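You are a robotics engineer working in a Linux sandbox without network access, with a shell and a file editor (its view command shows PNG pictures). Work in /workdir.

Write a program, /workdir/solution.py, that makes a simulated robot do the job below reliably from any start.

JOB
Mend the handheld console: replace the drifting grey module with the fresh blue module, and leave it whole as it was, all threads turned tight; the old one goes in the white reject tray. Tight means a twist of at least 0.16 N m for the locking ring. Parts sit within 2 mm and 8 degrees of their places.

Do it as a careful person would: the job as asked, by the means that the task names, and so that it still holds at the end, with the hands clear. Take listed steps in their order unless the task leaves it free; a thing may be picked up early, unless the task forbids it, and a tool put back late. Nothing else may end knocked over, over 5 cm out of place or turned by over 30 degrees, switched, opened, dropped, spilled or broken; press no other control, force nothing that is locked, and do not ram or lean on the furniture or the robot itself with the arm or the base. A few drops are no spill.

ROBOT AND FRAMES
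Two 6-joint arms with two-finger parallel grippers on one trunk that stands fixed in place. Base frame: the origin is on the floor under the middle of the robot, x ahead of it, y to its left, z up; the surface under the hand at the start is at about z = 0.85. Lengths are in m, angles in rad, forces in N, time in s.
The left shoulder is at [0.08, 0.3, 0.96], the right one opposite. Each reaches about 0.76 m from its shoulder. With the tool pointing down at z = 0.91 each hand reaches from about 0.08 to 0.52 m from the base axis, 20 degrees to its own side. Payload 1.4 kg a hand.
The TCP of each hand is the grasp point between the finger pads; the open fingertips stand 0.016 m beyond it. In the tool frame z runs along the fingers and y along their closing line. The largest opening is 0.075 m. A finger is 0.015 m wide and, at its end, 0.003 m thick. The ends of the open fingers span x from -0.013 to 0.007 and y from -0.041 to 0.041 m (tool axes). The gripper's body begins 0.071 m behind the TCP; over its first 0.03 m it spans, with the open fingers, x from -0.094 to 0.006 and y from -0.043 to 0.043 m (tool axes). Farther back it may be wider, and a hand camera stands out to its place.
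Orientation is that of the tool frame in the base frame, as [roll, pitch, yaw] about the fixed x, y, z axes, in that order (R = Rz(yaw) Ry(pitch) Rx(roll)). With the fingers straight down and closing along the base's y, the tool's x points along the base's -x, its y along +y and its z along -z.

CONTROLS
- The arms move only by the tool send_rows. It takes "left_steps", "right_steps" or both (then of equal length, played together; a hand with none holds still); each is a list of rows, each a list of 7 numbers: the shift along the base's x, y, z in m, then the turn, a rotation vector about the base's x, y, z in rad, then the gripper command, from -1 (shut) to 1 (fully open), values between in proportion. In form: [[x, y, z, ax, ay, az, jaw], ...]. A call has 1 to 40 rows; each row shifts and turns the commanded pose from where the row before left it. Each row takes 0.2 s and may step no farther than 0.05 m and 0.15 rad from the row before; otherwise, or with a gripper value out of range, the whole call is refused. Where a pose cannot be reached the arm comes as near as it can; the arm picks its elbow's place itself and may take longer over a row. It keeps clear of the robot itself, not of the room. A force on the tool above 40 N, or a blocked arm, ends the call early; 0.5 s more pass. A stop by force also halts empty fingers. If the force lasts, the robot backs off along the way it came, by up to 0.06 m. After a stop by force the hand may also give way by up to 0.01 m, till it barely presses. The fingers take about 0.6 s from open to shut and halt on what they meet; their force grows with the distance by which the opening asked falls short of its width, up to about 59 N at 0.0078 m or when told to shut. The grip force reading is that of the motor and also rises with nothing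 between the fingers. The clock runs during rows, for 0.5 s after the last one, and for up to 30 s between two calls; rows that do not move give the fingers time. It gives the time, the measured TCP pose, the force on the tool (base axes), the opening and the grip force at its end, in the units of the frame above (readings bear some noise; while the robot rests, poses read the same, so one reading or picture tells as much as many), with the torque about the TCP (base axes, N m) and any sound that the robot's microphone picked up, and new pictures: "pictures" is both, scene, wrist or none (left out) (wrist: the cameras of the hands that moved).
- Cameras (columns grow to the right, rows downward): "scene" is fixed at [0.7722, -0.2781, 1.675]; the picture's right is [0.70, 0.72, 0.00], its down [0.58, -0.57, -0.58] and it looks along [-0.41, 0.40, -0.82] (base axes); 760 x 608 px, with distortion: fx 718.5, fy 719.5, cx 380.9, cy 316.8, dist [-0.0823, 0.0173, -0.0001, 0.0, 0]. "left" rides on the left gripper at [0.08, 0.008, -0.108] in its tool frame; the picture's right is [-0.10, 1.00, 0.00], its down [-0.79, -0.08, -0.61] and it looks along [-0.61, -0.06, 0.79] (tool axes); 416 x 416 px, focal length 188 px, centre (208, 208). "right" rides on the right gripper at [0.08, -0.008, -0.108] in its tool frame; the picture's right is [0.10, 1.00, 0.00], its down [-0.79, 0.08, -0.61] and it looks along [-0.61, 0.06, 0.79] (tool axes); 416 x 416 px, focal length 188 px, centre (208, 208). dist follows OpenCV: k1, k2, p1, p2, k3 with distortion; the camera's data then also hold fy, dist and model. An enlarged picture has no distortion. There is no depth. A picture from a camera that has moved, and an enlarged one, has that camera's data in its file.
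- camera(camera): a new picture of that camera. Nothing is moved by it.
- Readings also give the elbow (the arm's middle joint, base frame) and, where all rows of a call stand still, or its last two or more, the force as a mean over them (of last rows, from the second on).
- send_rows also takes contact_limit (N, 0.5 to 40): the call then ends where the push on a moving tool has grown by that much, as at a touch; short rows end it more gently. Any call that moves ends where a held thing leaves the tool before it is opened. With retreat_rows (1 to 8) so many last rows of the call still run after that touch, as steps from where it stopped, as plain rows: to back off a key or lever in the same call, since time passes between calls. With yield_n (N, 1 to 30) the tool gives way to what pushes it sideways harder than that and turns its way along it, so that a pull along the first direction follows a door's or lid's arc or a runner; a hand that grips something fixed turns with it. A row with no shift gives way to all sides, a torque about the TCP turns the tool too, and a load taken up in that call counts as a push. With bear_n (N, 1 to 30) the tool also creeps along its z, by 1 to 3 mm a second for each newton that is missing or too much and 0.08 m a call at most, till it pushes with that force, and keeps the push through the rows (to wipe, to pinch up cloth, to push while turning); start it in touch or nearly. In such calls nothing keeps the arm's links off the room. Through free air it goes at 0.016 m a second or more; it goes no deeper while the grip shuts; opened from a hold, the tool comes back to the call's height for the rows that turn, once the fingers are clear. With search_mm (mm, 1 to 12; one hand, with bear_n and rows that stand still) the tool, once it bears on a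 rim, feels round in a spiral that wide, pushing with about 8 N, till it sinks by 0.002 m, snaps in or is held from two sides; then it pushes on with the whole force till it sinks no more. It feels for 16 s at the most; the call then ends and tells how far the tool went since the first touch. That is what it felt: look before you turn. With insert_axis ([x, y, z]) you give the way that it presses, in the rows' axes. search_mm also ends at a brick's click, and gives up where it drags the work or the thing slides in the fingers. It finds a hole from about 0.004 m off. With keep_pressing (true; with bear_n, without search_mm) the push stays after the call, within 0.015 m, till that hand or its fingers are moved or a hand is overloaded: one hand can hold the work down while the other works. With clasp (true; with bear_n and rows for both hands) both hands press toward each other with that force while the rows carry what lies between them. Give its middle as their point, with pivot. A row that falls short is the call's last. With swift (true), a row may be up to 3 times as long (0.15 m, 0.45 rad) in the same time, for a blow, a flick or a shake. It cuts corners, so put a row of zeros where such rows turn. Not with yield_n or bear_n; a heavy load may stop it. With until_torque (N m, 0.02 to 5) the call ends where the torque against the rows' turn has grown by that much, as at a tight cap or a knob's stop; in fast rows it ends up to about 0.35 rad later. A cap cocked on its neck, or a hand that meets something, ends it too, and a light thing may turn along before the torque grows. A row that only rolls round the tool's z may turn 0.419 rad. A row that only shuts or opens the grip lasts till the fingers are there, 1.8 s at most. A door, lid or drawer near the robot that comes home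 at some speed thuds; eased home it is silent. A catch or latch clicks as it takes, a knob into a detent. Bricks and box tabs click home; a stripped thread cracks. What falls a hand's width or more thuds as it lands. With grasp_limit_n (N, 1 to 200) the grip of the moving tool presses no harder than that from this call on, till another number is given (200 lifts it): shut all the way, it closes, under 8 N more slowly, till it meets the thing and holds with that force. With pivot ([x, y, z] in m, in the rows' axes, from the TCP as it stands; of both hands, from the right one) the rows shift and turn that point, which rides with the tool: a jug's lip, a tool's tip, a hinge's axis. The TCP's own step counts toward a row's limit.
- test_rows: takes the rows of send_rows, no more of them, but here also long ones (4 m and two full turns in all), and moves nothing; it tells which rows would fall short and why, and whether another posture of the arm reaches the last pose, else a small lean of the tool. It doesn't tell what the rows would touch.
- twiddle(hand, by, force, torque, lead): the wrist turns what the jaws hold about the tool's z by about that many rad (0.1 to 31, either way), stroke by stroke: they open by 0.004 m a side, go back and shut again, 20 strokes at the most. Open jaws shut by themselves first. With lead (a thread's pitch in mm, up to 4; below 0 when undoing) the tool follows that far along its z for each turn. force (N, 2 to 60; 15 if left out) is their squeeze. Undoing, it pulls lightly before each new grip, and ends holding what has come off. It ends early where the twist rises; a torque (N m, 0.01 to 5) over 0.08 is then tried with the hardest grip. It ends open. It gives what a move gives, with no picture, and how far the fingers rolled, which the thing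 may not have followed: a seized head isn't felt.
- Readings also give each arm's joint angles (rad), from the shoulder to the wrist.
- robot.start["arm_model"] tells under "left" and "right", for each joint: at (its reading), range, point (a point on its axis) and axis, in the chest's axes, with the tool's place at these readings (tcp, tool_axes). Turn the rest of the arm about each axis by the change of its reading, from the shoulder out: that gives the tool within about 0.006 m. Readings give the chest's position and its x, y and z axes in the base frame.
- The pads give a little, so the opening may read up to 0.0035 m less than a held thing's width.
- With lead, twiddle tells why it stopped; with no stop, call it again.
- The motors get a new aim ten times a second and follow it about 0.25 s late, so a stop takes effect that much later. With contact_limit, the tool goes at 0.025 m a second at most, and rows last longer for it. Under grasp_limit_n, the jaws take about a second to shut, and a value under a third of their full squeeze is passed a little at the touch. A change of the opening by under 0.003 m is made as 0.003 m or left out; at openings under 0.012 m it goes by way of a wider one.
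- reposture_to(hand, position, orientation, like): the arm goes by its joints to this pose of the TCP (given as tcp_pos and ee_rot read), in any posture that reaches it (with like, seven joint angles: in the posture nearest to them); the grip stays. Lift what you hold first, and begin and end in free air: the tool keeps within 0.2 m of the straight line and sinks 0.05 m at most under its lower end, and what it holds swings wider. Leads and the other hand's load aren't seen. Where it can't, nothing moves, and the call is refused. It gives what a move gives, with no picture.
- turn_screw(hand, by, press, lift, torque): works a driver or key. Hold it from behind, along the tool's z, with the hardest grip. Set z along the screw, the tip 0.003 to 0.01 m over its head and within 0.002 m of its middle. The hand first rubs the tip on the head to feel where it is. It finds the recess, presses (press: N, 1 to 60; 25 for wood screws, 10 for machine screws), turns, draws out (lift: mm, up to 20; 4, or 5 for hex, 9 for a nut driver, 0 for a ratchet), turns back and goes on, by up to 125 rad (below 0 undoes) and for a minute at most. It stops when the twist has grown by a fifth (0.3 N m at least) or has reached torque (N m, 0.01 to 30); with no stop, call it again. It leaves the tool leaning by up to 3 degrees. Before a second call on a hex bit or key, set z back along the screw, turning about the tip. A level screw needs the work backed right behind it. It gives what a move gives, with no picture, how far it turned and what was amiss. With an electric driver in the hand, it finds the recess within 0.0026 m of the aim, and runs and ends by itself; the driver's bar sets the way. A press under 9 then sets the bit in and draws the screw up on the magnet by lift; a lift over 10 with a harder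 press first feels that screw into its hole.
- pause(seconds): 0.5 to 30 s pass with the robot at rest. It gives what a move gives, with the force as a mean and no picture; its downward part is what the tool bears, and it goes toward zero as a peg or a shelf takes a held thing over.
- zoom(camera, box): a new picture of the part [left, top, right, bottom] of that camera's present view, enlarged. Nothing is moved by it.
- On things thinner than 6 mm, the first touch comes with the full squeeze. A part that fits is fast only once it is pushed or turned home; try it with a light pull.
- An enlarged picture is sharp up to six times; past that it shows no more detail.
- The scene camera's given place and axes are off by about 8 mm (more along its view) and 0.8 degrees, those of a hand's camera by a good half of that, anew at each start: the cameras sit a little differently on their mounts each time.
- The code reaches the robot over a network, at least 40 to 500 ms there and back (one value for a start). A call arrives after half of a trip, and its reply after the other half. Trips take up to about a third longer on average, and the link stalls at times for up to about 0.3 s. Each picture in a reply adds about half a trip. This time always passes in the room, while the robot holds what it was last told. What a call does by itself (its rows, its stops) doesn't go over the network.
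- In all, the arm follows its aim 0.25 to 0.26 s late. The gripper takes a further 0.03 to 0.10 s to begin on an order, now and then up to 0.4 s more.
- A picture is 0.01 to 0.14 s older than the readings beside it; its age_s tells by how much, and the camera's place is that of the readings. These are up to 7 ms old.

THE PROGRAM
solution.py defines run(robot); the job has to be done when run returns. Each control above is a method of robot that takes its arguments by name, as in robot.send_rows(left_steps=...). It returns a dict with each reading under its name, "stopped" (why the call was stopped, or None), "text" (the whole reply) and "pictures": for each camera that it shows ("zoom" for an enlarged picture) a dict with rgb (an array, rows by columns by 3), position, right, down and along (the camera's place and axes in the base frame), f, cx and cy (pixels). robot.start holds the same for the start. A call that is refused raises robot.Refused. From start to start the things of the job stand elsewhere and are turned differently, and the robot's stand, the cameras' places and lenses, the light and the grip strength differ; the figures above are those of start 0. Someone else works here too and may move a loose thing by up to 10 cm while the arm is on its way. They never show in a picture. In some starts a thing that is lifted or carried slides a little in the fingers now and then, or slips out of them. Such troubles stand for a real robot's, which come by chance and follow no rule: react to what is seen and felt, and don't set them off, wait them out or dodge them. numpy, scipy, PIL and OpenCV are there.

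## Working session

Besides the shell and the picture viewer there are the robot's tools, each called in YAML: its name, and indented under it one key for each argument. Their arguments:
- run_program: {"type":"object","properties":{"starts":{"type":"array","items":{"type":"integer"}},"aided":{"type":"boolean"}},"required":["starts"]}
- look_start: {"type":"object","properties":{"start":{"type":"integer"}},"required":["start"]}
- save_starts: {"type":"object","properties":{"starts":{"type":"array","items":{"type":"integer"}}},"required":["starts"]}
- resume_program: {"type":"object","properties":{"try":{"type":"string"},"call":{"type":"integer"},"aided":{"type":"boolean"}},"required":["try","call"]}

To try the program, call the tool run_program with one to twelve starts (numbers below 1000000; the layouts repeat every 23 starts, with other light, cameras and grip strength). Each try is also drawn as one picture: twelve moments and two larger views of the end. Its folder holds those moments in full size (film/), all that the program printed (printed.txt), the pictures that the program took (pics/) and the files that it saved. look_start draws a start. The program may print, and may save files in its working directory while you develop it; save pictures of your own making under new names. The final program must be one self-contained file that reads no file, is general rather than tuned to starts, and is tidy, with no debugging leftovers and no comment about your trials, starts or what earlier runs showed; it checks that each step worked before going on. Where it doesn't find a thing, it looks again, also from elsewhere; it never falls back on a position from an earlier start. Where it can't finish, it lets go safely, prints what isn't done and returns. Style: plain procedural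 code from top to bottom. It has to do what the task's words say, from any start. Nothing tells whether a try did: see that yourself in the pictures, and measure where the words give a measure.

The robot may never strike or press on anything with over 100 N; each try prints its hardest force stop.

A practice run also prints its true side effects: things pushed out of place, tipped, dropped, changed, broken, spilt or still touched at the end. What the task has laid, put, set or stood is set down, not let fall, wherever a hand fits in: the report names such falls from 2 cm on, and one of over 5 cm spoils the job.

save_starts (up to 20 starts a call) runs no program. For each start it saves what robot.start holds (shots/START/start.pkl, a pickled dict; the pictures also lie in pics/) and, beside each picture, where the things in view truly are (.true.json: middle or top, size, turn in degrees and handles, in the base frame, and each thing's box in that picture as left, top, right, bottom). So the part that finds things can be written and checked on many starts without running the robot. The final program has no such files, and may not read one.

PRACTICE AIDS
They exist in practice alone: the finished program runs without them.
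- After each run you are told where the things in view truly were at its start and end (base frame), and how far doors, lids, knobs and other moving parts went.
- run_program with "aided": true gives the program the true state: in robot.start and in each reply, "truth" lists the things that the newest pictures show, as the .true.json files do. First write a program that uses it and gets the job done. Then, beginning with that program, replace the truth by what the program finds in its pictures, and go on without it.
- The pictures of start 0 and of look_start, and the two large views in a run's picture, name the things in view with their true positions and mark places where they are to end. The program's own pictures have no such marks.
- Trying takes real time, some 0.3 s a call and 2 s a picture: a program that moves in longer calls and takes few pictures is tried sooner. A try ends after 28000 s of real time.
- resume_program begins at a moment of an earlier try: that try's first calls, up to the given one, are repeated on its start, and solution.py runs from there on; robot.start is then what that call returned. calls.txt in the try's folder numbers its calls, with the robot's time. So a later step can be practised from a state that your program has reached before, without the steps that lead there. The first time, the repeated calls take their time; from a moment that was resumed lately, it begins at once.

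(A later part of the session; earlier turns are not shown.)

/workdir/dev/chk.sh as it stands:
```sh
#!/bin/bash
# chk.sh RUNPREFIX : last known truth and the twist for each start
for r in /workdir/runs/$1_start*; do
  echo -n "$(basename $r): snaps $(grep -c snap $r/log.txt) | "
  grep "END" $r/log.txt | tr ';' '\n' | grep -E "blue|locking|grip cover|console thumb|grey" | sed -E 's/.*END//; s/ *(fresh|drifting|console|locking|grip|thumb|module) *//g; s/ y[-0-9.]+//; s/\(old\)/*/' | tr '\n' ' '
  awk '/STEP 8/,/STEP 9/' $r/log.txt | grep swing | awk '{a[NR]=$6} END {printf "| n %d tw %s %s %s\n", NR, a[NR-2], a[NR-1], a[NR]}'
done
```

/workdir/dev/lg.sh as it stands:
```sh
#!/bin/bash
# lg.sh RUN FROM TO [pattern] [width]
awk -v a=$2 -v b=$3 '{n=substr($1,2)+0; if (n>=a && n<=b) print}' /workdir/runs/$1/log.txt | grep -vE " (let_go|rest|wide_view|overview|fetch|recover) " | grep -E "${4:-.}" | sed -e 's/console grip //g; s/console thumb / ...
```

run_program:
  starts: [110,111,115,116,117,118,119,120,121,122,123,124]
  aided: true

```text
start 110: the program ran to its end; ended at 748 s after 351 calls; force stops 0; side effects: none; picture: runs/070_start110/film.png
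truly, at the start (base frame, m): fresh blue module middle [0.383, 0.072, 0.861], turned 85.0 degrees; console grip cover middle [0.47, 0.161, 0.874], turned -90.0 degrees; console thumb cap middle [0.482, 0.161, 0.887], turned -90.0 degrees; white reject tray top [0.46, -0.135, 0.854], turned -90.0 degrees; spares tray middle [0.46, 0.275, 0.853], turned -90.0 degrees; white reject tray middle [0.46, -0.135, 0.853], turned -90.0 degrees; handheld console middle [0.47, 0.07, 0.873], turned -90.0 degrees; sponge middle [0.65, 0.22, 0.866]; rubber stamp middle [0.665, 0.385, 0.889], turned -90.0 degrees; board brush middle [0.645, -0.15, 0.867], turned -10.0 degrees; repair ticket middle [0.637, 0.5, 0.85], turned -90.0 degrees; ink pad middle [0.75, 0.495, 0.858], turned -90.0 degrees; flux-stained main board middle [0.663, 0.0, 0.854], turned -90.0 degrees; parts tray middle [0.77, 0.17, 0.861], turned -90.0 degrees; new thumb cap middle [0.792, 0.21, 0.861], turned -90.0 degrees; new thumb cap middle [0.792, 0.172, 0.861], turned -90.0 degrees
truly, at the end (base frame, m): fresh blue module middle [0.479, 0.159, 0.875], turned -89.0 degrees; console grip cover middle [0.467, 0.16, 0.874], turned -90.0 degrees; console thumb cap middle [0.479, 0.16, 0.887], turned -91.0 degrees; drifting grey module middle [0.46, -0.135, 0.865], turned -89.0 degrees; white reject tray top [0.46, -0.135, 0.854], turned -90.0 degrees; spares tray middle [0.46, 0.275, 0.853], turned -90.0 degrees; white reject tray middle [0.46, -0.135, 0.853], turned -90.0 degrees; handheld console middle [0.468, 0.069, 0.873], turned -89.0 degrees; sponge middle [0.65, 0.22, 0.866]; rubber stamp middle [0.665, 0.385, 0.889], turned -90.0 degrees; board brush middle [0.645, -0.15, 0.867], turned -10.0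 degrees; scrap tray middle [0.77, 0.3, 0.867], turned -90.0 degrees
clock 747 calls 351 cpu 40 []

start 111: the program ran to its end; ended at 666 s after 346 calls; force stops 0; side effects: none; picture: runs/070_start111/film.png
truly, at the start (base frame, m): fresh blue module middle [0.406, 0.371, 0.861], turned 5.0 degrees; console grip cover middle [0.47, 0.161, 0.874], turned -90.0 degrees; console thumb cap middle [0.482, 0.161, 0.887], turned -90.0 degrees; white reject tray top [0.46, -0.135, 0.854], turned -90.0 degrees; spares tray middle [0.46, 0.275, 0.853], turned -90.0 degrees; white reject tray middle [0.46, -0.135, 0.853], turned -90.0 degrees; handheld console middle [0.47, 0.07, 0.873], turned -90.0 degrees; sponge middle [0.65, 0.22, 0.866]; board brush middle [0.645, -0.15, 0.867], turned -10.0 degrees; repair ticket middle [0.637, 0.5, 0.85], turned -90.0 degrees; new joystick module middle [0.746, 0.172, 0.863], turned -90.0 degrees; new joystick module middle [0.746, 0.134, 0.863], turned -90.0 degrees; ink pad middle [0.75, 0.495, 0.858], turned -90.0 degrees; parts tray middle [0.77, 0.17, 0.861], turned -90.0 degrees; flux-stained main board middle [0.663, 0.0, 0.854], turned -90.0 degrees; new thumb cap middle [0.792, 0.21, 0.861], turned -90.0 degrees
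truly, at the end (base frame, m): fresh blue module middle [0.482, 0.161, 0.875], turned -90.0 degrees; locking ring middle [0.482, 0.162, 0.872], turned -38.0 degrees; console grip cover middle [0.47, 0.162, 0.874], turned -90.0 degrees; console thumb cap middle [0.482, 0.162, 0.887], turned -92.0 degrees; drifting grey module middle [0.458, -0.129, 0.865], turned -90.0 degrees; white reject tray top [0.46, -0.135, 0.854], turned -90.0 degrees; spares tray middle [0.46, 0.275, 0.853], turned -90.0 degrees; white reject tray middle [0.46, -0.135, 0.853], turned -90.0 degrees; handheld console middle [0.47, 0.071, 0.873], turned -90.0 degrees; sponge middle [0.65, 0.22, 0.866]; rubber stamp middle [0.665, 0.385, 0.889], turned -90.0 degrees; board brush middle [0.645, -0.15, 0.867], turned -10.0 degrees; repair ticket middle [0.637, 0.5, 0.85], turned -90.0 degrees; new joystick module middle [0.746, 0.172, 0.863], turned -90.0 degrees; scrap tray middle [0.77, 0.3, 0.867], turned -90.0 degrees; ink pad middle [0.75, 0.495, 0.858], turned -90.0 degrees
clock 666 calls 346 cpu 38 []

start 115: the program ran to its end; ended at 643 s after 358 calls; force stops 0; side effects: none; picture: runs/070_start115/film.png
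truly, at the start (base frame, m): fresh blue module middle [0.521, 0.292, 0.861], turned 77.0 degrees; console grip cover middle [0.42, 0.111, 0.874], turned -90.0 degrees; console thumb cap middle [0.432, 0.111, 0.887], turned -90.0 degrees; white reject tray top [0.41, -0.185, 0.854], turned -90.0 degrees; spares tray middle [0.41, 0.225, 0.853], turned -90.0 degrees; white reject tray middle [0.41, -0.185, 0.853], turned -90.0 degrees; rubber stamp middle [0.615, 0.335, 0.889], turned -90.0 degrees; board brush middle [0.595, -0.2, 0.867], turned -10.0 degrees; sponge middle [0.6, 0.17, 0.866]; repair ticket middle [0.587, 0.45, 0.85], turned -90.0 degrees; handheld console middle [0.42, 0.02, 0.873], turned -90.0 degrees; ink pad middle [0.7, 0.445, 0.858], turned -90.0 degrees; scrap tray middle [0.72, 0.25, 0.867], turned -90.0 degrees; worn joystick module middle [0.723, 0.272, 0.863], turned -90.0 degrees; flux-stained main board middle [0.613, -0.05, 0.854], turned -90.0 degrees; new joystick module middle [0.696, 0.16, 0.863], turned -90.0 degrees
truly, at the end (base frame, m): fresh blue module middle [0.431, 0.111, 0.875], turned -90.0 degrees; console grip cover middle [0.419, 0.112, 0.874], turned -90.0 degrees; console thumb cap middle [0.431, 0.112, 0.887], turned -89.0 degrees; drifting grey module middle [0.41, -0.185, 0.865], turned -90.0 degrees; white reject tray top [0.41, -0.185, 0.854], turned -90.0 degrees; spares tray middle [0.41, 0.225, 0.853], turned -90.0 degrees; white reject tray middle [0.41, -0.185, 0.853], turned -90.0 degrees; rubber stamp middle [0.615, 0.335, 0.889], turned -90.0 degrees; board brush middle [0.595, -0.2, 0.867], turned -10.0 degrees; repair ticket middle [0.587, 0.45, 0.85], turned -90.0 degrees; sponge middle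 [0.6, 0.17, 0.866]; handheld console middle [0.42, 0.021, 0.873], turned -90.0 degrees; ink pad middle [0.7, 0.445, 0.858], turned -90.0 degrees; flux-stained main board middle [0.613, -0.05, 0.854], turned -90.0 degrees; worn joystick module middle [0.723, 0.272, 0.863], turned -90.0 degrees; scrap tray middle [0.72, 0.25, 0.867], turned -90.0 degrees
clock 643 calls 358 cpu 41 []

start 116: the program ran to its end; ended at 632 s after 342 calls; force stops 0; side effects: none; picture: runs/070_start116/film.png
truly, at the start (base frame, m): fresh blue module middle [0.372, 0.084, 0.861], turned 9.0 degrees; console grip cover middle [0.47, 0.111, 0.874], turned -90.0 degrees; console thumb cap middle [0.482, 0.111, 0.887], turned -90.0 degrees; white reject tray top [0.46, -0.185, 0.854], turned -90.0 degrees; spares tray middle [0.46, 0.225, 0.853], turned -90.0 degrees; white reject tray middle [0.46, -0.185, 0.853], turned -90.0 degrees; board brush middle [0.645, -0.2, 0.867], turned -10.0 degrees; repair ticket middle [0.637, 0.45, 0.85], turned -90.0 degrees; sponge middle [0.65, 0.17, 0.866]; handheld console middle [0.47, 0.02, 0.873], turned -90.0 degrees; flux-stained main board middle [0.663, -0.05, 0.854], turned -90.0 degrees; ink pad middle [0.75, 0.445, 0.858], turned -90.0 degrees; scrap tray middle [0.77, 0.25, 0.867], turned -90.0 degrees; board tray middle [0.705, -0.05, 0.856], turned -90.0 degrees; new joystick module middle [0.746, 0.084, 0.863], turned -90.0 degrees; parts tray middle [0.77, 0.12, 0.861], turned -90.0 degrees
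truly, at the end (base frame, m): fresh blue module middle [0.478, 0.111, 0.875], turned -89.0 degrees; locking ring middle [0.478, 0.112, 0.872], turned -122.0 degrees; console grip cover middle [0.466, 0.112, 0.874], turned -89.0 degrees; console thumb cap middle [0.478, 0.112, 0.887], turned -101.0 degrees; drifting grey module middle [0.458, -0.185, 0.865], turned -90.0 degrees; white reject tray top [0.46, -0.185, 0.854], turned -90.0 degrees; spares tray middle [0.46, 0.225, 0.853], turned -90.0 degrees; white reject tray middle [0.46, -0.185, 0.853], turned -90.0 degrees; rubber stamp middle [0.665, 0.335, 0.889], turned -90.0 degrees; board brush middle [0.645, -0.2, 0.867], turned -10.0 degrees; repair ticket middle [0.637, 0.45, 0.85], turned -90.0 degrees; sponge middle [0.65, 0.17, 0.866]; handheld console middle [0.468, 0.021, 0.873], turned -89.0 degrees; ink pad middle [0.75, 0.445, 0.858], turned -90.0 degrees; flux-stained main board middle [0.663, -0.05, 0.854], turned -90.0 degrees; scrap tray middle [0.77, 0.25, 0.867], turned -90.0 degrees
clock 632 calls 342 cpu 40 []

start 117: the program ran to its end; ended at 643 s after 367 calls; force stops 0; side effects: none; picture: runs/070_start117/film.png
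truly, at the start (base frame, m): fresh blue module middle [0.445, 0.32, 0.861], turned 119.0 degrees; console grip cover middle [0.47, 0.111, 0.874], turned -90.0 degrees; console thumb cap middle [0.482, 0.111, 0.887], turned -90.0 degrees; white reject tray top [0.46, -0.185, 0.854], turned -90.0 degrees; spares tray middle [0.46, 0.225, 0.853], turned -90.0 degrees; white reject tray middle [0.46, -0.185, 0.853], turned -90.0 degrees; board brush middle [0.645, -0.2, 0.867], turned -10.0 degrees; sponge middle [0.65, 0.17, 0.866]; repair ticket middle [0.637, 0.45, 0.85], turned -90.0 degrees; handheld console middle [0.47, 0.02, 0.873], turned -90.0 degrees; flux-stained main board middle [0.663, -0.05, 0.854], turned -90.0 degrees; ink pad middle [0.75, 0.445, 0.858], turned -90.0 degrees; new joystick module middle [0.746, 0.16, 0.863], turned -90.0 degrees; scrap tray middle [0.77, 0.25, 0.867], turned -90.0 degrees; new joystick module middle [0.746, 0.122, 0.863], turned -90.0 degrees; board tray middle [0.705, -0.05, 0.856], turned -90.0 degrees
truly, at the end (base frame, m): fresh blue module middle [0.476, 0.11, 0.875], turned -89.0 degrees; locking ring middle [0.476, 0.111, 0.872], turned -113.0 degrees; console grip cover middle [0.464, 0.111, 0.874], turned -89.0 degrees; console thumb cap middle [0.476, 0.111, 0.887], turned -92.0 degrees; drifting grey module middle [0.463, -0.184, 0.865], turned -89.0 degrees; white reject tray top [0.46, -0.185, 0.854], turned -90.0 degrees; spares tray middle [0.46, 0.225, 0.853], turned -90.0 degrees; white reject tray middle [0.46, -0.185, 0.853], turned -90.0 degrees; board brush middle [0.645, -0.2, 0.867], turned -10.0 degrees; rubber stamp middle [0.665, 0.335, 0.889], turned -90.0 degrees; repair ticket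 middle [0.637, 0.45, 0.85], turned -90.0 degrees; sponge middle [0.65, 0.17, 0.866]; handheld console middle [0.466, 0.02, 0.873], turned -89.0 degrees; flux-stained main board middle [0.663, -0.05, 0.854], turned -90.0 degrees; ink pad middle [0.75, 0.445, 0.858], turned -90.0 degrees; scrap tray middle [0.77, 0.25, 0.867], turned -90.0 degrees
clock 643 calls 367 cpu 43 ['the grey module was not where it should be@143']

start 118: the program ran to its end; ended at 809 s after 391 calls; force stops 0; side effects: none; picture: runs/070_start118/film.png
truly, at the start (base frame, m): fresh blue module middle [0.513, 0.059, 0.861], turned -11.0 degrees; console grip cover middle [0.42, 0.161, 0.874], turned -90.0 degrees; console thumb cap middle [0.432, 0.161, 0.887], turned -90.0 degrees; white reject tray top [0.41, -0.135, 0.854], turned -90.0 degrees; spares tray middle [0.41, 0.275, 0.853], turned -90.0 degrees; white reject tray middle [0.41, -0.135, 0.853], turned -90.0 degrees; sponge middle [0.6, 0.22, 0.866]; handheld console middle [0.42, 0.07, 0.873], turned -90.0 degrees; board brush middle [0.595, -0.15, 0.867], turned -10.0 degrees; repair ticket middle [0.587, 0.5, 0.85], turned -90.0 degrees; parts tray middle [0.72, 0.17, 0.861], turned -90.0 degrees; ink pad middle [0.7, 0.495, 0.858], turned -90.0 degrees; new thumb cap middle [0.742, 0.21, 0.861], turned -90.0 degrees; flux-stained main board middle [0.613, 0.0, 0.854], turned -90.0 degrees; new thumb cap middle [0.742, 0.172, 0.861], turned -90.0 degrees; flux brush middle [0.768, -0.25, 0.855], turned -88.0 degrees
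truly, at the end (base frame, m): fresh blue module middle [0.428, 0.161, 0.875], turned -89.0 degrees; console grip cover middle [0.416, 0.162, 0.874], turned -89.0 degrees; console thumb cap middle [0.428, 0.162, 0.887], turned 79.0 degrees; drifting grey module middle [0.408, -0.136, 0.865], turned -90.0 degrees; white reject tray top [0.41, -0.135, 0.854], turned -90.0 degrees; spares tray middle [0.41, 0.275, 0.853], turned -90.0 degrees; white reject tray middle [0.41, -0.135, 0.853], turned -90.0 degrees; rubber stamp middle [0.615, 0.385, 0.889], turned -90.0 degrees; sponge middle [0.6, 0.22, 0.866]; handheld console middle [0.418, 0.071, 0.873], turned -89.0 degrees; board brush middle [0.595, -0.15, 0.867], turned -10.0 degrees; repair ticket middle [0.587, 0.5, 0.85], turned -90.0 degrees; scrap tray middle [0.72, 0.3, 0.867], turned -90.0 degrees; ink pad middle [0.7, 0.495, 0.858], turned -90.0 degrees; parts tray middle [0.72, 0.17, 0.861], turned -90.0 degrees; flux-stained main board middle [0.613, 0.0, 0.854], turned -90.0 degrees
clock 809 calls 391 cpu 45 ['the thumb cap was not where it should be@324', 'the thumb cap did not lie as expected@347']

start 119: the program ran to its end; ended at 620 s after 350 calls; force stops 0; side effects: none; picture: runs/070_start119/film.png
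truly, at the start (base frame, m): fresh blue module middle [0.559, 0.213, 0.861], turned 93.0 degrees; console grip cover middle [0.47, 0.211, 0.874], turned -90.0 degrees; console thumb cap middle [0.482, 0.211, 0.887], turned -90.0 degrees; white reject tray top [0.46, -0.085, 0.854], turned -90.0 degrees; spares tray middle [0.46, 0.325, 0.853], turned -90.0 degrees; handheld console middle [0.47, 0.12, 0.873], turned -90.0 degrees; white reject tray middle [0.46, -0.085, 0.853], turned -90.0 degrees; sponge middle [0.65, 0.27, 0.866]; rubber stamp middle [0.665, 0.435, 0.889], turned -90.0 degrees; board brush middle [0.645, -0.1, 0.867], turned -10.0 degrees; repair ticket middle [0.637, 0.55, 0.85], turned -90.0 degrees; new joystick module middle [0.746, 0.26, 0.863], turned -90.0 degrees; flux-stained main board middle [0.663, 0.05, 0.854], turned -90.0 degrees; scrap tray middle [0.77, 0.35, 0.867], turned -90.0 degrees; worn joystick module middle [0.773, 0.333, 0.863], turned -50.0 degrees; parts tray middle [0.77, 0.22, 0.861], turned -90.0 degrees
truly, at the end (base frame, m): fresh blue module middle [0.475, 0.21, 0.875], turned -89.0 degrees; locking ring middle [0.475, 0.211, 0.872], turned -24.0 degrees; console grip cover middle [0.463, 0.211, 0.874], turned -88.0 degrees; console thumb cap middle [0.475, 0.211, 0.887], turned -90.0 degrees; drifting grey module middle [0.462, -0.086, 0.865], turned -90.0 degrees; white reject tray top [0.46, -0.085, 0.854], turned -90.0 degrees; spares tray middle [0.46, 0.325, 0.853], turned -90.0 degrees; handheld console middle [0.466, 0.12, 0.873], turned -88.0 degrees; white reject tray middle [0.46, -0.085, 0.853], turned -90.0 degrees; sponge middle [0.65, 0.27, 0.866]; rubber stamp middle [0.665, 0.435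, 0.889], turned -90.0 degrees; board brush middle [0.645, -0.1, 0.867], turned -10.0 degrees; repair ticket middle [0.637, 0.55, 0.85], turned -90.0 degrees; new joystick module middle [0.746, 0.26, 0.863], turned -90.0 degrees; flux-stained main board middle [0.663, 0.05, 0.854], turned -90.0 degrees; scrap tray middle [0.77, 0.35, 0.867], turned -90.0 degrees
truly, parts that move: tweezers leg turns from 0 (shut) to 4 (open) degrees: -0 at the start, -0 to -0 on the way, -0 at the end
clock 620 calls 350 cpu 43 ['the locking ring was not where it should be@199']

start 120: the program ran to its end; ended at 686 s after 338 calls; force stops 0; side effects: none; picture: runs/070_start120/film.png
truly, at the start (base frame, m): fresh blue module middle [0.453, 0.316, 0.861], turned -101.0 degrees; console grip cover middle [0.42, 0.111, 0.874], turned -90.0 degrees; console thumb cap middle [0.432, 0.111, 0.887], turned -90.0 degrees; white reject tray top [0.41, -0.185, 0.854], turned -90.0 degrees; spares tray middle [0.41, 0.225, 0.853], turned -90.0 degrees; white reject tray middle [0.41, -0.185, 0.853], turned -90.0 degrees; rubber stamp middle [0.615, 0.335, 0.889], turned -90.0 degrees; board brush middle [0.595, -0.2, 0.867], turned -10.0 degrees; repair ticket middle [0.587, 0.45, 0.85], turned -90.0 degrees; sponge middle [0.6, 0.17, 0.866]; handheld console middle [0.42, 0.02, 0.873], turned -90.0 degrees; scrap tray middle [0.72, 0.25, 0.867], turned -90.0 degrees; flux-stained main board middle [0.613, -0.05, 0.854], turned -90.0 degrees; new joystick module middle [0.696, 0.16, 0.863], turned -90.0 degrees; new joystick module middle [0.696, 0.122, 0.863], turned -90.0 degrees; board tray middle [0.655, -0.05, 0.856], turned -90.0 degrees
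truly, at the end (base frame, m): fresh blue module middle [0.429, 0.111, 0.875], turned -89.0 degrees; locking ring middle [0.429, 0.112, 0.872], turned -40.0 degrees; console grip cover middle [0.417, 0.112, 0.874], turned -90.0 degrees; console thumb cap middle [0.429, 0.112, 0.887], turned -79.0 degrees; drifting grey module middle [0.409, -0.186, 0.865], turned -90.0 degrees; white reject tray top [0.41, -0.185, 0.854], turned -90.0 degrees; spares tray middle [0.41, 0.225, 0.853], turned -90.0 degrees; white reject tray middle [0.41, -0.185, 0.853], turned -90.0 degrees; rubber stamp middle [0.615, 0.335, 0.889], turned -90.0 degrees; board brush middle [0.595, -0.2, 0.867], turned -10.0 degrees; repair ticket middle [0.587, 0.45, 0.85], turned -90.0 degrees; sponge middle [0.6, 0.17, 0.866]; handheld console middle [0.419, 0.021, 0.873], turned -89.0 degrees; ink pad middle [0.7, 0.445, 0.858], turned -90.0 degrees; scrap tray middle [0.72, 0.25, 0.867], turned -90.0 degrees; flux-stained main board middle [0.613, -0.05, 0.854], turned -90.0 degrees
clock 686 calls 338 cpu 38 []

start 121: the program ran to its end; ended at 630 s after 333 calls; force stops 0; side effects: none; picture: runs/070_start121/film.png
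truly, at the start (base frame, m): fresh blue module middle [0.373, 0.086, 0.861], turned -174.0 degrees; console grip cover middle [0.47, 0.111, 0.874], turned -90.0 degrees; console thumb cap middle [0.482, 0.111, 0.887], turned -90.0 degrees; white reject tray top [0.46, -0.185, 0.854], turned -90.0 degrees; spares tray middle [0.46, 0.225, 0.853], turned -90.0 degrees; white reject tray middle [0.46, -0.185, 0.853], turned -90.0 degrees; board brush middle [0.645, -0.2, 0.867], turned -10.0 degrees; rubber stamp middle [0.665, 0.335, 0.889], turned -90.0 degrees; repair ticket middle [0.637, 0.45, 0.85], turned -90.0 degrees; sponge middle [0.65, 0.17, 0.866]; handheld console middle [0.47, 0.02, 0.873], turned -90.0 degrees; flux-stained main board middle [0.663, -0.05, 0.854], turned -90.0 degrees; ink pad middle [0.75, 0.445, 0.858], turned -90.0 degrees; scrap tray middle [0.77, 0.25, 0.867], turned -90.0 degrees; new joystick module middle [0.746, 0.16, 0.863], turned -90.0 degrees; worn joystick module middle [0.773, 0.233, 0.863], turned -50.0 degrees
truly, at the end (base frame, m): fresh blue module middle [0.48, 0.112, 0.875], turned -89.0 degrees; locking ring middle [0.48, 0.113, 0.872], turned -29.0 degrees; console grip cover middle [0.468, 0.113, 0.874], turned -90.0 degrees; console thumb cap middle [0.48, 0.113, 0.887], turned -91.0 degrees; drifting grey module middle [0.46, -0.185, 0.865], turned -89.0 degrees; white reject tray top [0.46, -0.185, 0.854], turned -90.0 degrees; spares tray middle [0.46, 0.225, 0.853], turned -90.0 degrees; white reject tray middle [0.46, -0.185, 0.853], turned -90.0 degrees; rubber stamp middle [0.665, 0.335, 0.889], turned -90.0 degrees; board brush middle [0.645, -0.2, 0.867], turned -10.0 degrees; repair ticket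 middle [0.637, 0.45, 0.85], turned -90.0 degrees; sponge middle [0.65, 0.17, 0.866]; handheld console middle [0.469, 0.021, 0.873], turned -89.0 degrees; ink pad middle [0.75, 0.445, 0.858], turned -90.0 degrees; flux-stained main board middle [0.663, -0.05, 0.854], turned -90.0 degrees; scrap tray middle [0.77, 0.25, 0.867], turned -90.0 degrees
clock 630 calls 333 cpu 37 []

start 122: the program ran to its end; ended at 619 s after 333 calls; force stops 0; side effects: none; picture: runs/070_start122/film.png
truly, at the start (base frame, m): fresh blue module middle [0.461, 0.326, 0.861], turned -71.0 degrees; console grip cover middle [0.47, 0.111, 0.874], turned -90.0 degrees; console thumb cap middle [0.482, 0.111, 0.887], turned -90.0 degrees; white reject tray top [0.46, -0.185, 0.854], turned -90.0 degrees; spares tray middle [0.46, 0.225, 0.853], turned -90.0 degrees; white reject tray middle [0.46, -0.185, 0.853], turned -90.0 degrees; board brush middle [0.645, -0.2, 0.867], turned -10.0 degrees; sponge middle [0.65, 0.17, 0.866]; repair ticket middle [0.637, 0.45, 0.85], turned -90.0 degrees; handheld console middle [0.47, 0.02, 0.873], turned -90.0 degrees; flux-stained main board middle [0.663, -0.05, 0.854], turned -90.0 degrees; ink pad middle [0.75, 0.445, 0.858], turned -90.0 degrees; new joystick module middle [0.746, 0.16, 0.863], turned -90.0 degrees; scrap tray middle [0.77, 0.25, 0.867], turned -90.0 degrees; new joystick module middle [0.746, 0.122, 0.863], turned -90.0 degrees; board tray middle [0.705, -0.05, 0.856], turned -90.0 degrees
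truly, at the end (base frame, m): fresh blue module middle [0.479, 0.111, 0.875], turned -89.0 degrees; locking ring middle [0.479, 0.112, 0.872], turned -127.0 degrees; console grip cover middle [0.467, 0.112, 0.874], turned -90.0 degrees; console thumb cap middle [0.479, 0.112, 0.887], turned -90.0 degrees; drifting grey module middle [0.461, -0.185, 0.865], turned -90.0 degrees; white reject tray top [0.46, -0.185, 0.854], turned -90.0 degrees; spares tray middle [0.46, 0.225, 0.853], turned -90.0 degrees; white reject tray middle [0.46, -0.185, 0.853], turned -90.0 degrees; rubber stamp middle [0.665, 0.335, 0.889], turned -90.0 degrees; board brush middle [0.645, -0.2, 0.867], turned -10.0 degrees; repair ticket middle [0.637, 0.45, 0.85], turned -90.0 degrees; sponge middle [0.65, 0.17, 0.866]; handheld console middle [0.468, 0.021, 0.873], turned -89.0 degrees; ink pad middle [0.75, 0.445, 0.858], turned -90.0 degrees; flux-stained main board middle [0.663, -0.05, 0.854], turned -90.0 degrees; scrap tray middle [0.77, 0.25, 0.867], turned -90.0 degrees
clock 618 calls 333 cpu 39 []

start 123: the program ran to its end; ended at 717 s after 411 calls; force stops 0; side effects: none; picture: runs/070_start123/film.png
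truly, at the start (base frame, m): fresh blue module middle [0.509, 0.207, 0.861], turned -55.0 degrees; console grip cover middle [0.42, 0.211, 0.874], turned -90.0 degrees; console thumb cap middle [0.432, 0.211, 0.887], turned -90.0 degrees; white reject tray top [0.41, -0.085, 0.854], turned -90.0 degrees; spares tray middle [0.41, 0.325, 0.853], turned -90.0 degrees; handheld console middle [0.42, 0.12, 0.873], turned -90.0 degrees; sponge middle [0.6, 0.27, 0.866]; white reject tray middle [0.41, -0.085, 0.853], turned -90.0 degrees; rubber stamp middle [0.615, 0.435, 0.889], turned -90.0 degrees; board brush middle [0.595, -0.1, 0.867], turned -10.0 degrees; new joystick module middle [0.696, 0.26, 0.863], turned -90.0 degrees; new joystick module middle [0.696, 0.222, 0.863], turned -90.0 degrees; repair ticket middle [0.587, 0.55, 0.85], turned -90.0 degrees; new joystick module middle [0.696, 0.184, 0.863], turned -90.0 degrees; scrap tray middle [0.72, 0.35, 0.867], turned -90.0 degrees; flux-stained main board middle [0.613, 0.05, 0.854], turned -90.0 degrees
truly, at the end (base frame, m): fresh blue module middle [0.431, 0.21, 0.875], turned -90.0 degrees; console grip cover middle [0.419, 0.211, 0.874], turned -90.0 degrees; console thumb cap middle [0.431, 0.211, 0.887], turned -91.0 degrees; drifting grey module middle [0.409, -0.087, 0.865], turned -90.0 degrees; white reject tray top [0.41, -0.085, 0.854], turned -90.0 degrees; spares tray middle [0.41, 0.325, 0.853], turned -90.0 degrees; handheld console middle [0.419, 0.12, 0.873], turned -90.0 degrees; sponge middle [0.6, 0.27, 0.866]; white reject tray middle [0.41, -0.085, 0.853], turned -90.0 degrees; rubber stamp middle [0.615, 0.435, 0.889], turned -90.0 degrees; board brush middle [0.595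, -0.1, 0.867], turned -10.0 degrees; repair ticket middle [0.587, 0.55, 0.85], turned -90.0 degrees; new joystick module middle [0.696, 0.26, 0.863], turned -90.0 degrees; new joystick module middle [0.696, 0.222, 0.863], turned -90.0 degrees; scrap tray middle [0.72, 0.35, 0.867], turned -90.0 degrees; new joystick module middle [0.696, 0.184, 0.863], turned -90.0 degrees
truly, parts that move: tweezers leg turns from 0 (shut) to 4 (open) degrees: -0 at the start, -0 to -0 on the way, -0 at the end; flux remover spray trigger turns from 0 (shut) to 20 (open) degrees: -0 at the start, -0 to -0 on the way, -0 at the end
clock 717 calls 411 cpu 85 ['the grey module was not where it should be@145']

start 124: the program ran to its end; ended at 629 s after 345 calls; force stops 0; side effects: none; picture: runs/070_start124/film.png
truly, at the start (base frame, m): fresh blue module middle [0.508, 0.242, 0.861], turned 58.0 degrees; console grip cover middle [0.42, 0.061, 0.874], turned -90.0 degrees; console thumb cap middle [0.432, 0.061, 0.887], turned -90.0 degrees; white reject tray top [0.41, -0.235, 0.854], turned -90.0 degrees; white reject tray middle [0.41, -0.235, 0.853], turned -90.0 degrees; spares tray middle [0.41, 0.175, 0.853], turned -90.0 degrees; board brush middle [0.595, -0.25, 0.867], turned -10.0 degrees; repair ticket middle [0.587, 0.4, 0.85], turned -90.0 degrees; rubber stamp middle [0.615, 0.285, 0.889], turned -90.0 degrees; handheld console middle [0.42, -0.03, 0.873], turned -90.0 degrees; sponge middle [0.6, 0.12, 0.866]; flux-stained main board middle [0.613, -0.1, 0.854], turned -90.0 degrees; ink pad middle [0.7, 0.395, 0.858], turned -90.0 degrees; board tray middle [0.655, -0.1, 0.856], turned -90.0 degrees; worn joystick module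 middle [0.723, 0.222, 0.863], turned -90.0 degrees; scrap tray middle [0.72, 0.2, 0.867], turned -90.0 degrees
truly, at the end (base frame, m): fresh blue module middle [0.43, 0.06, 0.875], turned -89.0 degrees; locking ring middle [0.43, 0.061, 0.872], turned -123.0 degrees; console grip cover middle [0.418, 0.061, 0.874], turned -90.0 degrees; console thumb cap middle [0.43, 0.061, 0.887], turned -83.0 degrees; drifting grey module middle [0.411, -0.236, 0.865], turned -90.0 degrees; white reject tray top [0.41, -0.235, 0.854], turned -90.0 degrees; white reject tray middle [0.41, -0.235, 0.853], turned -90.0 degrees; spares tray middle [0.41, 0.175, 0.853], turned -90.0 degrees; board brush middle [0.595, -0.25, 0.867], turned -10.0 degrees; repair ticket middle [0.587, 0.4, 0.85], turned -90.0 degrees; rubber stamp middle [0.615, 0.285, 0.889], turned -90.0 degrees; handheld console middle [0.419, -0.03, 0.873], turned -90.0 degrees; sponge middle [0.6, 0.12, 0.866]; flux-stained main board middle [0.613, -0.1, 0.854], turned -90.0 degrees; ink pad middle [0.7, 0.395, 0.858], turned -90.0 degrees; board tray middle [0.655, -0.1, 0.856], turned -90.0 degrees
clock 629 calls 345 cpu 42 ['the grey module was not where it should be@138']
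```

```bash
cd /workdir && dev/chk.sh 070 | cut -c1-60,170-230 | head -0; dev/chk.sh 070 | awk '{print $1,$3,$(NF-2),$(NF-1),$NF}' | tr '\n' ';'; echo; dev/lg.sh 070_start118 322 375 "rec#|note_place|TROUBLE|see_in|set_down|move_over|hints|search|feel" 190; echo; dev/lg.sh 070_start123 143 215 "rec#|note_place|TROUBLE|hints|search" 150
```

```text
070_start110: 3 0.29 0.41 0.38;070_start111: 3 -0.08 0.35 0.36;070_start115: 3 0.31 0.33 0.38;070_start116: 3 0.36 0.31 0.47;070_start117: 3 0.29 0.35 0.36;070_start118: 3 0.27 0.32 0.39;070_start119: 3 0.32 0.37 0.39;070_start120: 3 0.32 0.28 0.51;070_start121: 3 0.35 0.35 0.38;070_start122: 3 0.31 0.36 0.36;070_start123: 3 0.29 0.34 0.36;070_start124: 3 0.24 0.35 0.38;
[323 669] rec#51 thumbcap q=0.13 (431.8 380.5 849.7 | 0.0 0.0 -0.1) d(-12.4 13.3 -0.0 | 0.0 0.0 -0.1)
[324 669] rec#52 thumbcap q=0.26 (447.4 392.0 859.9 | -51.7 90.0 -98.5) d(3.3 24.8 9.9 | 36.6 84.5 -36.6)
[324 669] !! TROUBLE in locate : the thumb cap was not where it should be | blue module [428, 161, 875] y-89.0 t0; cover [418, 162, 907] y-90.0 t0(old); cap [439, 368, 859] y-90.0 t0(old); c
[329 679] hints blue module []
[329 679] hints thumb cap [[0.584, 0.02, 0.86], [0.564, 0.052, 0.86], [0.582, 0.1, 0.86], [0.434, 0.196, 0.86], [0.556, 0.206, 0.86], [0.37, 0.326, 0.86], [0.356, 0.386, 0.86], [0.588, 0.398
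[330 679] rec#53 thumbcap q=0.27 (373.9 301.9 854.0 | 0.1 66.0 94.1) d(3.9 -24.1 4.0 | -53.5 50.0 82.4)
[331 679] rec#54 thumbcap q=0.97 (362.7 388.3 854.1 | -0.0 65.1 167.1) d(6.7 2.3 4.1 | -90.8 10.3 142.3)
[331 679] note_place thumb cap (362.7 388.3 854.1 | -0.0 65.1 167.1) | cap [349, 389, 858] y-93.0 t64; used thumb cap [778, -10, 859] y-90.0 t0(old)
[331 679] search ['thumb cap'] None
[335 689] rec#55 thumbcap q=0.99 (362.3 388.1 852.9 | 0.2 65.1 167.6) d(-0.4 -0.2 -1.2 | -0.1 -0.1 0.4)
[335 689] note_place thumb cap (362.3 388.1 852.9 | 0.2 65.1 167.6) | cap [349, 389, 858] y-93.0 t64; used thumb cap [778, -10, 859] y-90.0 t0(old)
[340 697] see_in_hand True l pads [350.8 391.9 877.6] w 11.3 F 1.6 part (365.5 388.3 871.0 | -2.2 66.1 165.9) hold (0.1 -0.6 16.5 | -0.5 20.2 -179.8) | cap [351, 390, 876] y-102.0 t67; used 
[342 704] see_in_hand True l pads [440.8 367.6 876. ] w 11.3 F -1.1 part (440.2 367.3 859.5 | 0.4 0.7 90.1) hold (0.0 -0.6 16.6 | -0.7 20.6 -180.0) | cap [434, 369, 869] y-162.0 t8; used thu
[346 710] rec#58 thumbcap q=0.42 (430.5 372.7 850.4 | -0.0 0.0 90.5) d(-10.9 3.7 0.4 | -0.0 -0.0 0.5)
[347 710] rec#59 thumbcap q=1.00 (438.1 370.4 854.2 | -0.1 64.9 176.8) d(-3.3 1.4 4.2 | -95.1 2.5 149.7)
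[347 710] note_place thumb cap (438.1 370.4 854.2 | -0.1 64.9 176.8) | cap [424, 370, 858] y-139.0 t64; used thumb cap [778, -10, 859] y-90.0 t0(old)
[347 710] !! TROUBLE in locate : the thumb cap did not lie as expected | blue module [428, 161, 875] y-89.0 t0; cover [416, 162, 874] y-89.0 t0; cap [424, 370, 858] y-139.0 t64; console [418
[354 727] rec#60 thumbcap q=1.00 (438.9 369.6 853.2 | -0.1 65.0 177.3) d(0.7 -0.8 -1.0 | -0.0 -0.1 0.5)
[354 727] note_place thumb cap (438.9 369.6 853.2 | -0.1 65.0 177.3) | cap [424, 370, 858] y-139.0 t64; used thumb cap [778, -10, 859] y-90.0 t0(old)
[359 738] see_in_hand True l pads [427.5 371.1 879.6] w 10.5 F 1.2 part (442.9 370.1 871.0 | 0.3 65.7 178.3) hold (-1.4 -0.4 17.6 | -0.3 20.1 179.5) | cap [429, 372, 876] y154.0 t67; used th
[361 744] see_in_hand True l pads [482.5 375.9 877.7] w 10.5 F -0.4 part (481.9 377.3 859.9 | 0.3 0.0 89.8) hold (-1.4 -0.4 17.8 | -0.3 19.9 179.5) | cap [476, 378, 868] y80.0 t2; used thumb
[365 751] rec#63 thumbcap q=0.95 (480.6 378.7 850.9 | 0.1 0.0 90.2) d(-0.5 0.7 0.9 | -0.0 0.1 0.4)
[365 751] note_place thumb cap (480.6 378.7 850.9 | 0.1 0.0 90.2) | cap [475, 378, 859] y80.0 t0; used thumb cap [778, -10, 859] y-90.0 t0(old)
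[365 751] set_down (481.9 377.9 850.0 | 0.0 0.0 89.9)
[365 751] move_over ['thumb cap', 'left'] None
[367 757] rec#64 thumbcap q=1.00 (480.3 377.9 850.6 | 0.7 -0.3 0.4) d(-0.2 -0.7 -0.2 | 0.7 -0.3 0.3)
[367 757] note_place thumb cap (480.3 377.9 850.6 | 0.7 -0.3 0.4) | cap [475, 378, 859] y80.0 t0; used thumb cap [778, -10, 859] y-90.0 t0(old)
[372 768] see_in_hand True l pads [481.4 378.4 882.4] w 10.5 F 0.1 part (482.1 377.0 865.3 | -2.9 -0.9 0.3) hold (-0.4 0.5 17.1 | 2.9 -13.3 -0.5) | cap [476, 379, 875] y79.0 t5; used thumb c
[374 774] see_in_hand True l pads [434.5 159.3 913.4] w 18.7 F 0.4 part (435.1 159.0 896.1 | 0.2 1.5 0.1) hold (-1.0 0.3 17.2 | 2.7 -14.6 -0.6) | cap [430, 162, 905] y79.0 t1; used thumb cap

[144 304] rec#27 greymodule q=0.05 (339.6 10.0 852.3 | -0.1 -0.0 -0.7) d(20.2 10.9 0.1 | -0.1 -0.0 -0.9)
[145 304] rec#28 greymodule q=0.08 (340.2 17.8 849.9 | 0.1 -0.1 10.9) d(20.8 18.6 -0.1 | 0.1 -0.1 10.9)
[145 304] !! TROUBLE in locate : the grey module was not where it should be | blue module [509, 207, 861] y-55.0 t0; cover [422, 536, 860] y-90.0 t0; 
[153 320] hints blue module []
[153 320] hints grey module [[0.594, -0.108, 0.86], [0.528, -0.094, 0.86], [0.572, 0.052, 0.86], [0.33, 0.058, 0.86], [0.538, 0.096, 0.86], [0.244, 0.
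[154 320] rec#29 greymodule q=0.80 (330.7 56.1 851.1 | 0.1 -0.0 -0.4) d(0.7 -1.9 1.1 | 0.1 -0.0 -0.4)
[155 320] rec#30 greymodule q=0.39 (536.9 -93.5 850.2 | 0.1 -0.1 -166.1) d(8.9 0.5 0.2 | -0.2 -0.1 -166.1)
[156 320] rec#31 greymodule q=0.61 (548.1 77.6 850.2 | -0.2 0.0 -8.0) d(10.1 -18.4 0.2 | -0.2 0.0 -8.0)
[157 320] rec#32 greymodule q=0.62 (549.1 54.9 850.2 | 0.3 0.2 169.9) d(-22.9 2.9 0.2 | -0.2 0.4 169.9)
[158 320] rec#33 greymodule q=0.33 (543.5 -94.1 849.9 | -0.0 0.0 108.0) d(-50.5 13.9 -0.1 | -0.0 0.0 108.0)
[159 320] rec#34 greymodule q=0.24 (251.2 321.3 850.0 | 0.0 0.1 2.4) d(7.2 19.3 0.0 | 0.0 0.1 2.4)
[162 334] hints blue module [[0.48, 0.206, 0.86]]
[162 334] hints grey module [[0.378, -0.144, 0.86], [0.588, -0.08, 0.86], [0.578, -0.04, 0.86], [0.546, -0.022, 0.86], [0.56, 0.042, 0.86], [0.578, 0.
[163 334] rec#35 greymodule q=0.79 (332.5 56.1 851.8 | -0.1 -0.1 -1.0) d(4.5 0.1 1.8 | -0.1 -0.1 -1.0)
[164 334] rec#36 greymodule q=0.26 (361.2 -117.9 850.3 | -0.1 0.1 -179.3) d(-16.8 26.1 0.3 | 0.1 0.2 -179.3)
[165 334] rec#37 greymodule q=0.46 (554.2 -1.3 850.2 | -0.0 0.1 0.3) d(8.2 20.7 0.2 | -0.0 0.1 0.3)
[166 334] rec#38 greymodule q=0.46 (555.0 54.4 849.6 | -0.3 0.1 -1.1) d(-5.0 12.4 -0.4 | -0.3 0.1 -1.1)
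[167 334] rec#39 greymodule q=0.48 (554.8 71.6 850.1 | 0.0 0.0 84.1) d(10.8 -24.4 0.1 | 0.0 0.0 84.1)
[168 334] rec#40 greymodule q=0.44 (554.2 -1.7 850.2 | 0.1 -0.1 -0.2) d(-23.8 38.3 0.2 | 0.1 -0.1 -0.2)
[170 344] hints blue module [[0.486, 0.218, 0.86]]
[170 344] hints grey module [[0.596, -0.078, 0.86], [0.568, -0.026, 0.86], [0.544, 0.016, 0.86], [0.578, 0.06, 0.86], [0.542, 0.116, 0.86], [0.594, 0.
[171 344] rec#41 greymodule q=0.47 (553.3 28.6 849.9 | -0.1 0.1 -12.7) d(9.3 12.6 -0.1 | -0.1 0.2 -12.7)
[172 344] rec#42 greymodule q=0.38 (576.2 -33.0 850.0 | 0.0 0.1 179.9) d(8.2 -7.0 0.0 | -0.1 0.0 179.9)
[173 344] rec#43 greymodule q=0.49 (576.1 85.1 850.1 | 0.1 0.1 1.1) d(34.1 -30.9 0.1 | 0.1 0.1 1.1)
[174 344] rec#44 greymodule q=0.59 (561.7 51.5 850.1 | 0.1 -0.3 9.8) d(-16.3 -8.5 0.1 | 0.1 -0.3 9.8)
[175 344] rec#45 greymodule q=0.44 (604.4 -88.2 850.4 | 0.1 -0.1 24.7) d(8.4 -10.2 0.4 | 0.1 -0.1 24.7)
[176 344] rec#46 greymodule q=0.39 (574.6 241.8 850.0 | -0.1 -0.1 1.9) d(34.6 -28.2 0.0 | -0.1 -0.1 1.9)
[178 354] hints blue module [[0.486, 0.206, 0.86]]
[178 354] hints grey module [[0.594, -0.082, 0.86], [0.568, -0.076, 0.86], [0.564, -0.038, 0.86], [0.548, 0.002, 0.86], [0.588, 0.012, 0.86], [0.578, 
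[179 354] rec#47 greymodule q=0.35 (572.9 -4.6 850.0 | 0.2 0.3 89.6) d(24.9 -6.6 -0.0 | -0.1 0.4 89.6)
[180 354] rec#48 greymodule q=0.44 (569.8 57.4 849.6 | 0.1 -0.2 -166.5) d(29.8 -6.6 -0.4 | -0.3 -0.2 -166.5)
[181 354] rec#49 greymodule q=0.43 (565.4 57.2 850.2 | -0.2 0.2 -85.8) d(19.4 -34.8 0.2 | 0.0 0.3 -85.8)
[182 354] rec#50 greymodule q=0.30 (572.3 -31.0 850.2 | 0.1 0.0 -179.7) d(8.3 7.0 0.2 | 0.1 -0.2 -179.7)
[183 354] rec#51 greymodule q=0.32 (563.5 -87.3 850.0 | 0.0 -0.0 49.4) d(-4.5 -11.3 -0.0 | 0.0 -0.0 49.4)
[184 354] rec#52 greymodule q=0.51 (563.6 53.1 848.6 | 0.2 -0.2 0.8) d(-14.4 -0.9 -1.4 | 0.2 -0.2 0.8)
[186 363] hints blue module [[0.476, 0.176, 0.86]]
[186 363] hints grey module [[0.572, -0.124, 0.86], [0.526, -0.106, 0.86], [0.586, -0.102, 0.86], [0.54, -0.044, 0.86], [0.536, -0.022, 0.86], [0.572,
[187 363] rec#53 greymodule q=0.75 (330.5 52.3 849.4 | -0.4 -0.0 -0.8) d(4.5 -1.7 -0.6 | -0.4 -0.0 -0.8)
[188 363] rec#54 greymodule q=0.47 (572.4 27.1 850.1 | 0.0 -0.0 11.7) d(36.4 49.1 0.1 | 0.0 -0.0 11.7)
[189 363] rec#55 greymodule q=0.43 (568.6 -2.4 850.4 | 0.0 0.0 0.9) d(28.6 41.6 0.4 | 0.0 0.0 0.9)
[190 363] rec#56 greymodule q=0.35 (541.7 -102.5 849.8 | 0.1 0.1 168.9) d(15.7 3.5 -0.2 | -0.1 0.1 168.9)
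[191 363] rec#57 greymodule q=0.45 (542.2 117.2 850.0 | 0.0 0.2 -0.1) d(6.2 23.2 0.0 | 0.0 0.2 -0.1)
[192 363] rec#58 greymodule q=0.47 (545.2 1.8 850.0 | -0.2 0.0 -7.6) d(-26.8 5.8 0.0 | -0.2 0.0 -7.6)
[195 376] hints blue module [[0.486, 0.178, 0.86]]
[195 376] hints grey module [[0.586, -0.126, 0.86], [0.532, -0.102, 0.86], [0.546, -0.044, 0.86], [0.542, -0.002, 0.86], [0.574, 0.044, 0.86], [0.542,
[196 376] rec#59 greymodule q=0.43 (557.0 35.1 850.6 | 0.2 0.2 0.8) d(15.0 37.1 0.6 | 0.2 0.2 0.8)
[197 376] rec#60 greymodule q=0.30 (568.2 -32.7 849.7 | 0.1 0.1 90.9) d(22.2 11.3 -0.3 | -0.1 0.2 90.9)
[198 376] rec#61 greymodule q=0.24 (544.8 -103.6 850.0 | -0.2 0.1 168.5) d(12.8 -1.6 0.0 | -0.1 -0.3 168.5)
[199 376] rec#62 greymodule q=0.32 (552.3 74.3 849.7 | 0.0 -0.1 -60.9) d(10.3 -15.7 -0.3 | -0.0 -0.1 -60.9)
[200 376] rec#63 greymodule q=0.48 (583.7 34.8 850.1 | 0.1 0.1 93.6) d(9.7 -9.2 0.1 | 0.0 0.2 93.6)
[201 376] rec#64 greymodule q=0.90 (494.4 201.0 847.7 | -0.3 0.2 35.0) d(-3.6 3.0 -2.3 | -0.4 0.1 35.0)
[203 386] hints blue module [[0.49, 0.22, 0.86]]
[203 386] hints grey module [[0.546, 0.086, 0.86], [0.558, 0.152, 0.86], [0.574, 0.304, 0.86], [0.612, 0.416, 0.86], [0.582, 0.43, 0.86], [0.614, 0.46
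[204 386] rec#65 greymodule q=0.47 (561.6 69.1 850.1 | 0.0 -0.0 -106.9) d(15.6 -16.9 0.1 | 0.0 -0.0 -106.9)
[205 386] rec#66 greymodule q=0.32 (570.3 131.0 850.0 | -0.1 -0.2 178.9) d(12.3 -21.0 -0.0 | 0.4 -0.2 178.9)
[206 386] rec#67 greymodule q=0.35 (564.4 303.1 850.2 | -0.3 -0.0 -171.5) d(-9.6 -0.9 0.2 | -0.1 0.4 -171.5)
[207 386] rec#68 greymodule q=0.39 (585.6 437.8 849.9 | 0.2 -0.0 -156.7) d(3.6 7.8 -0.1 | -0.0 -0.2 -156.7)
[208 386] rec#69 greymodule q=0.40 (585.7 437.9 850.0 | 0.0 -0.1 37.2) d(-26.3 21.9 -0.0 | 0.1 -0.1 37.2)
[209 386] rec#70 greymodule q=0.40 (585.3 438.1 850.1 | -0.0 -0.0 -58.0) d(-28.7 -27.9 0.1 | -0.0 -0.0 -58.0)
[211 396] hints blue module []
[211 396] hints grey module [[0.534, -0.126, 0.86], [0.548, -0.058, 0.86], [0.436, -0.016, 0.86], [0.522, 0.066, 0.86]]
[212 396] rec#71 greymodule q=0.32 (416.5 -32.6 849.9 | 0.0 -0.1 179.7) d(-19.5 -16.6 -0.1 | 0.1 0.0 179.7)
[213 396] rec#72 greymodule q=0.45 (532.1 57.4 849.8 | -0.1 -0.1 -0.4) d(10.1 -8.6 -0.2 | -0.1 -0.1 -0.4)
[214 396] rec#73 greymodule q=0.41 (586.6 -27.7 850.1 | -0.2 -0.1 86.6) d(38.6 30.3 0.1 | -0.1 -0.2 86.6)
[215 396] rec#74 greymodule q=0.40 (542.3 -125.1 850.0 | 0.1 0.0 0.3) d(8.3 0.9 0.0 | 0.1 0.0 0.3)
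```

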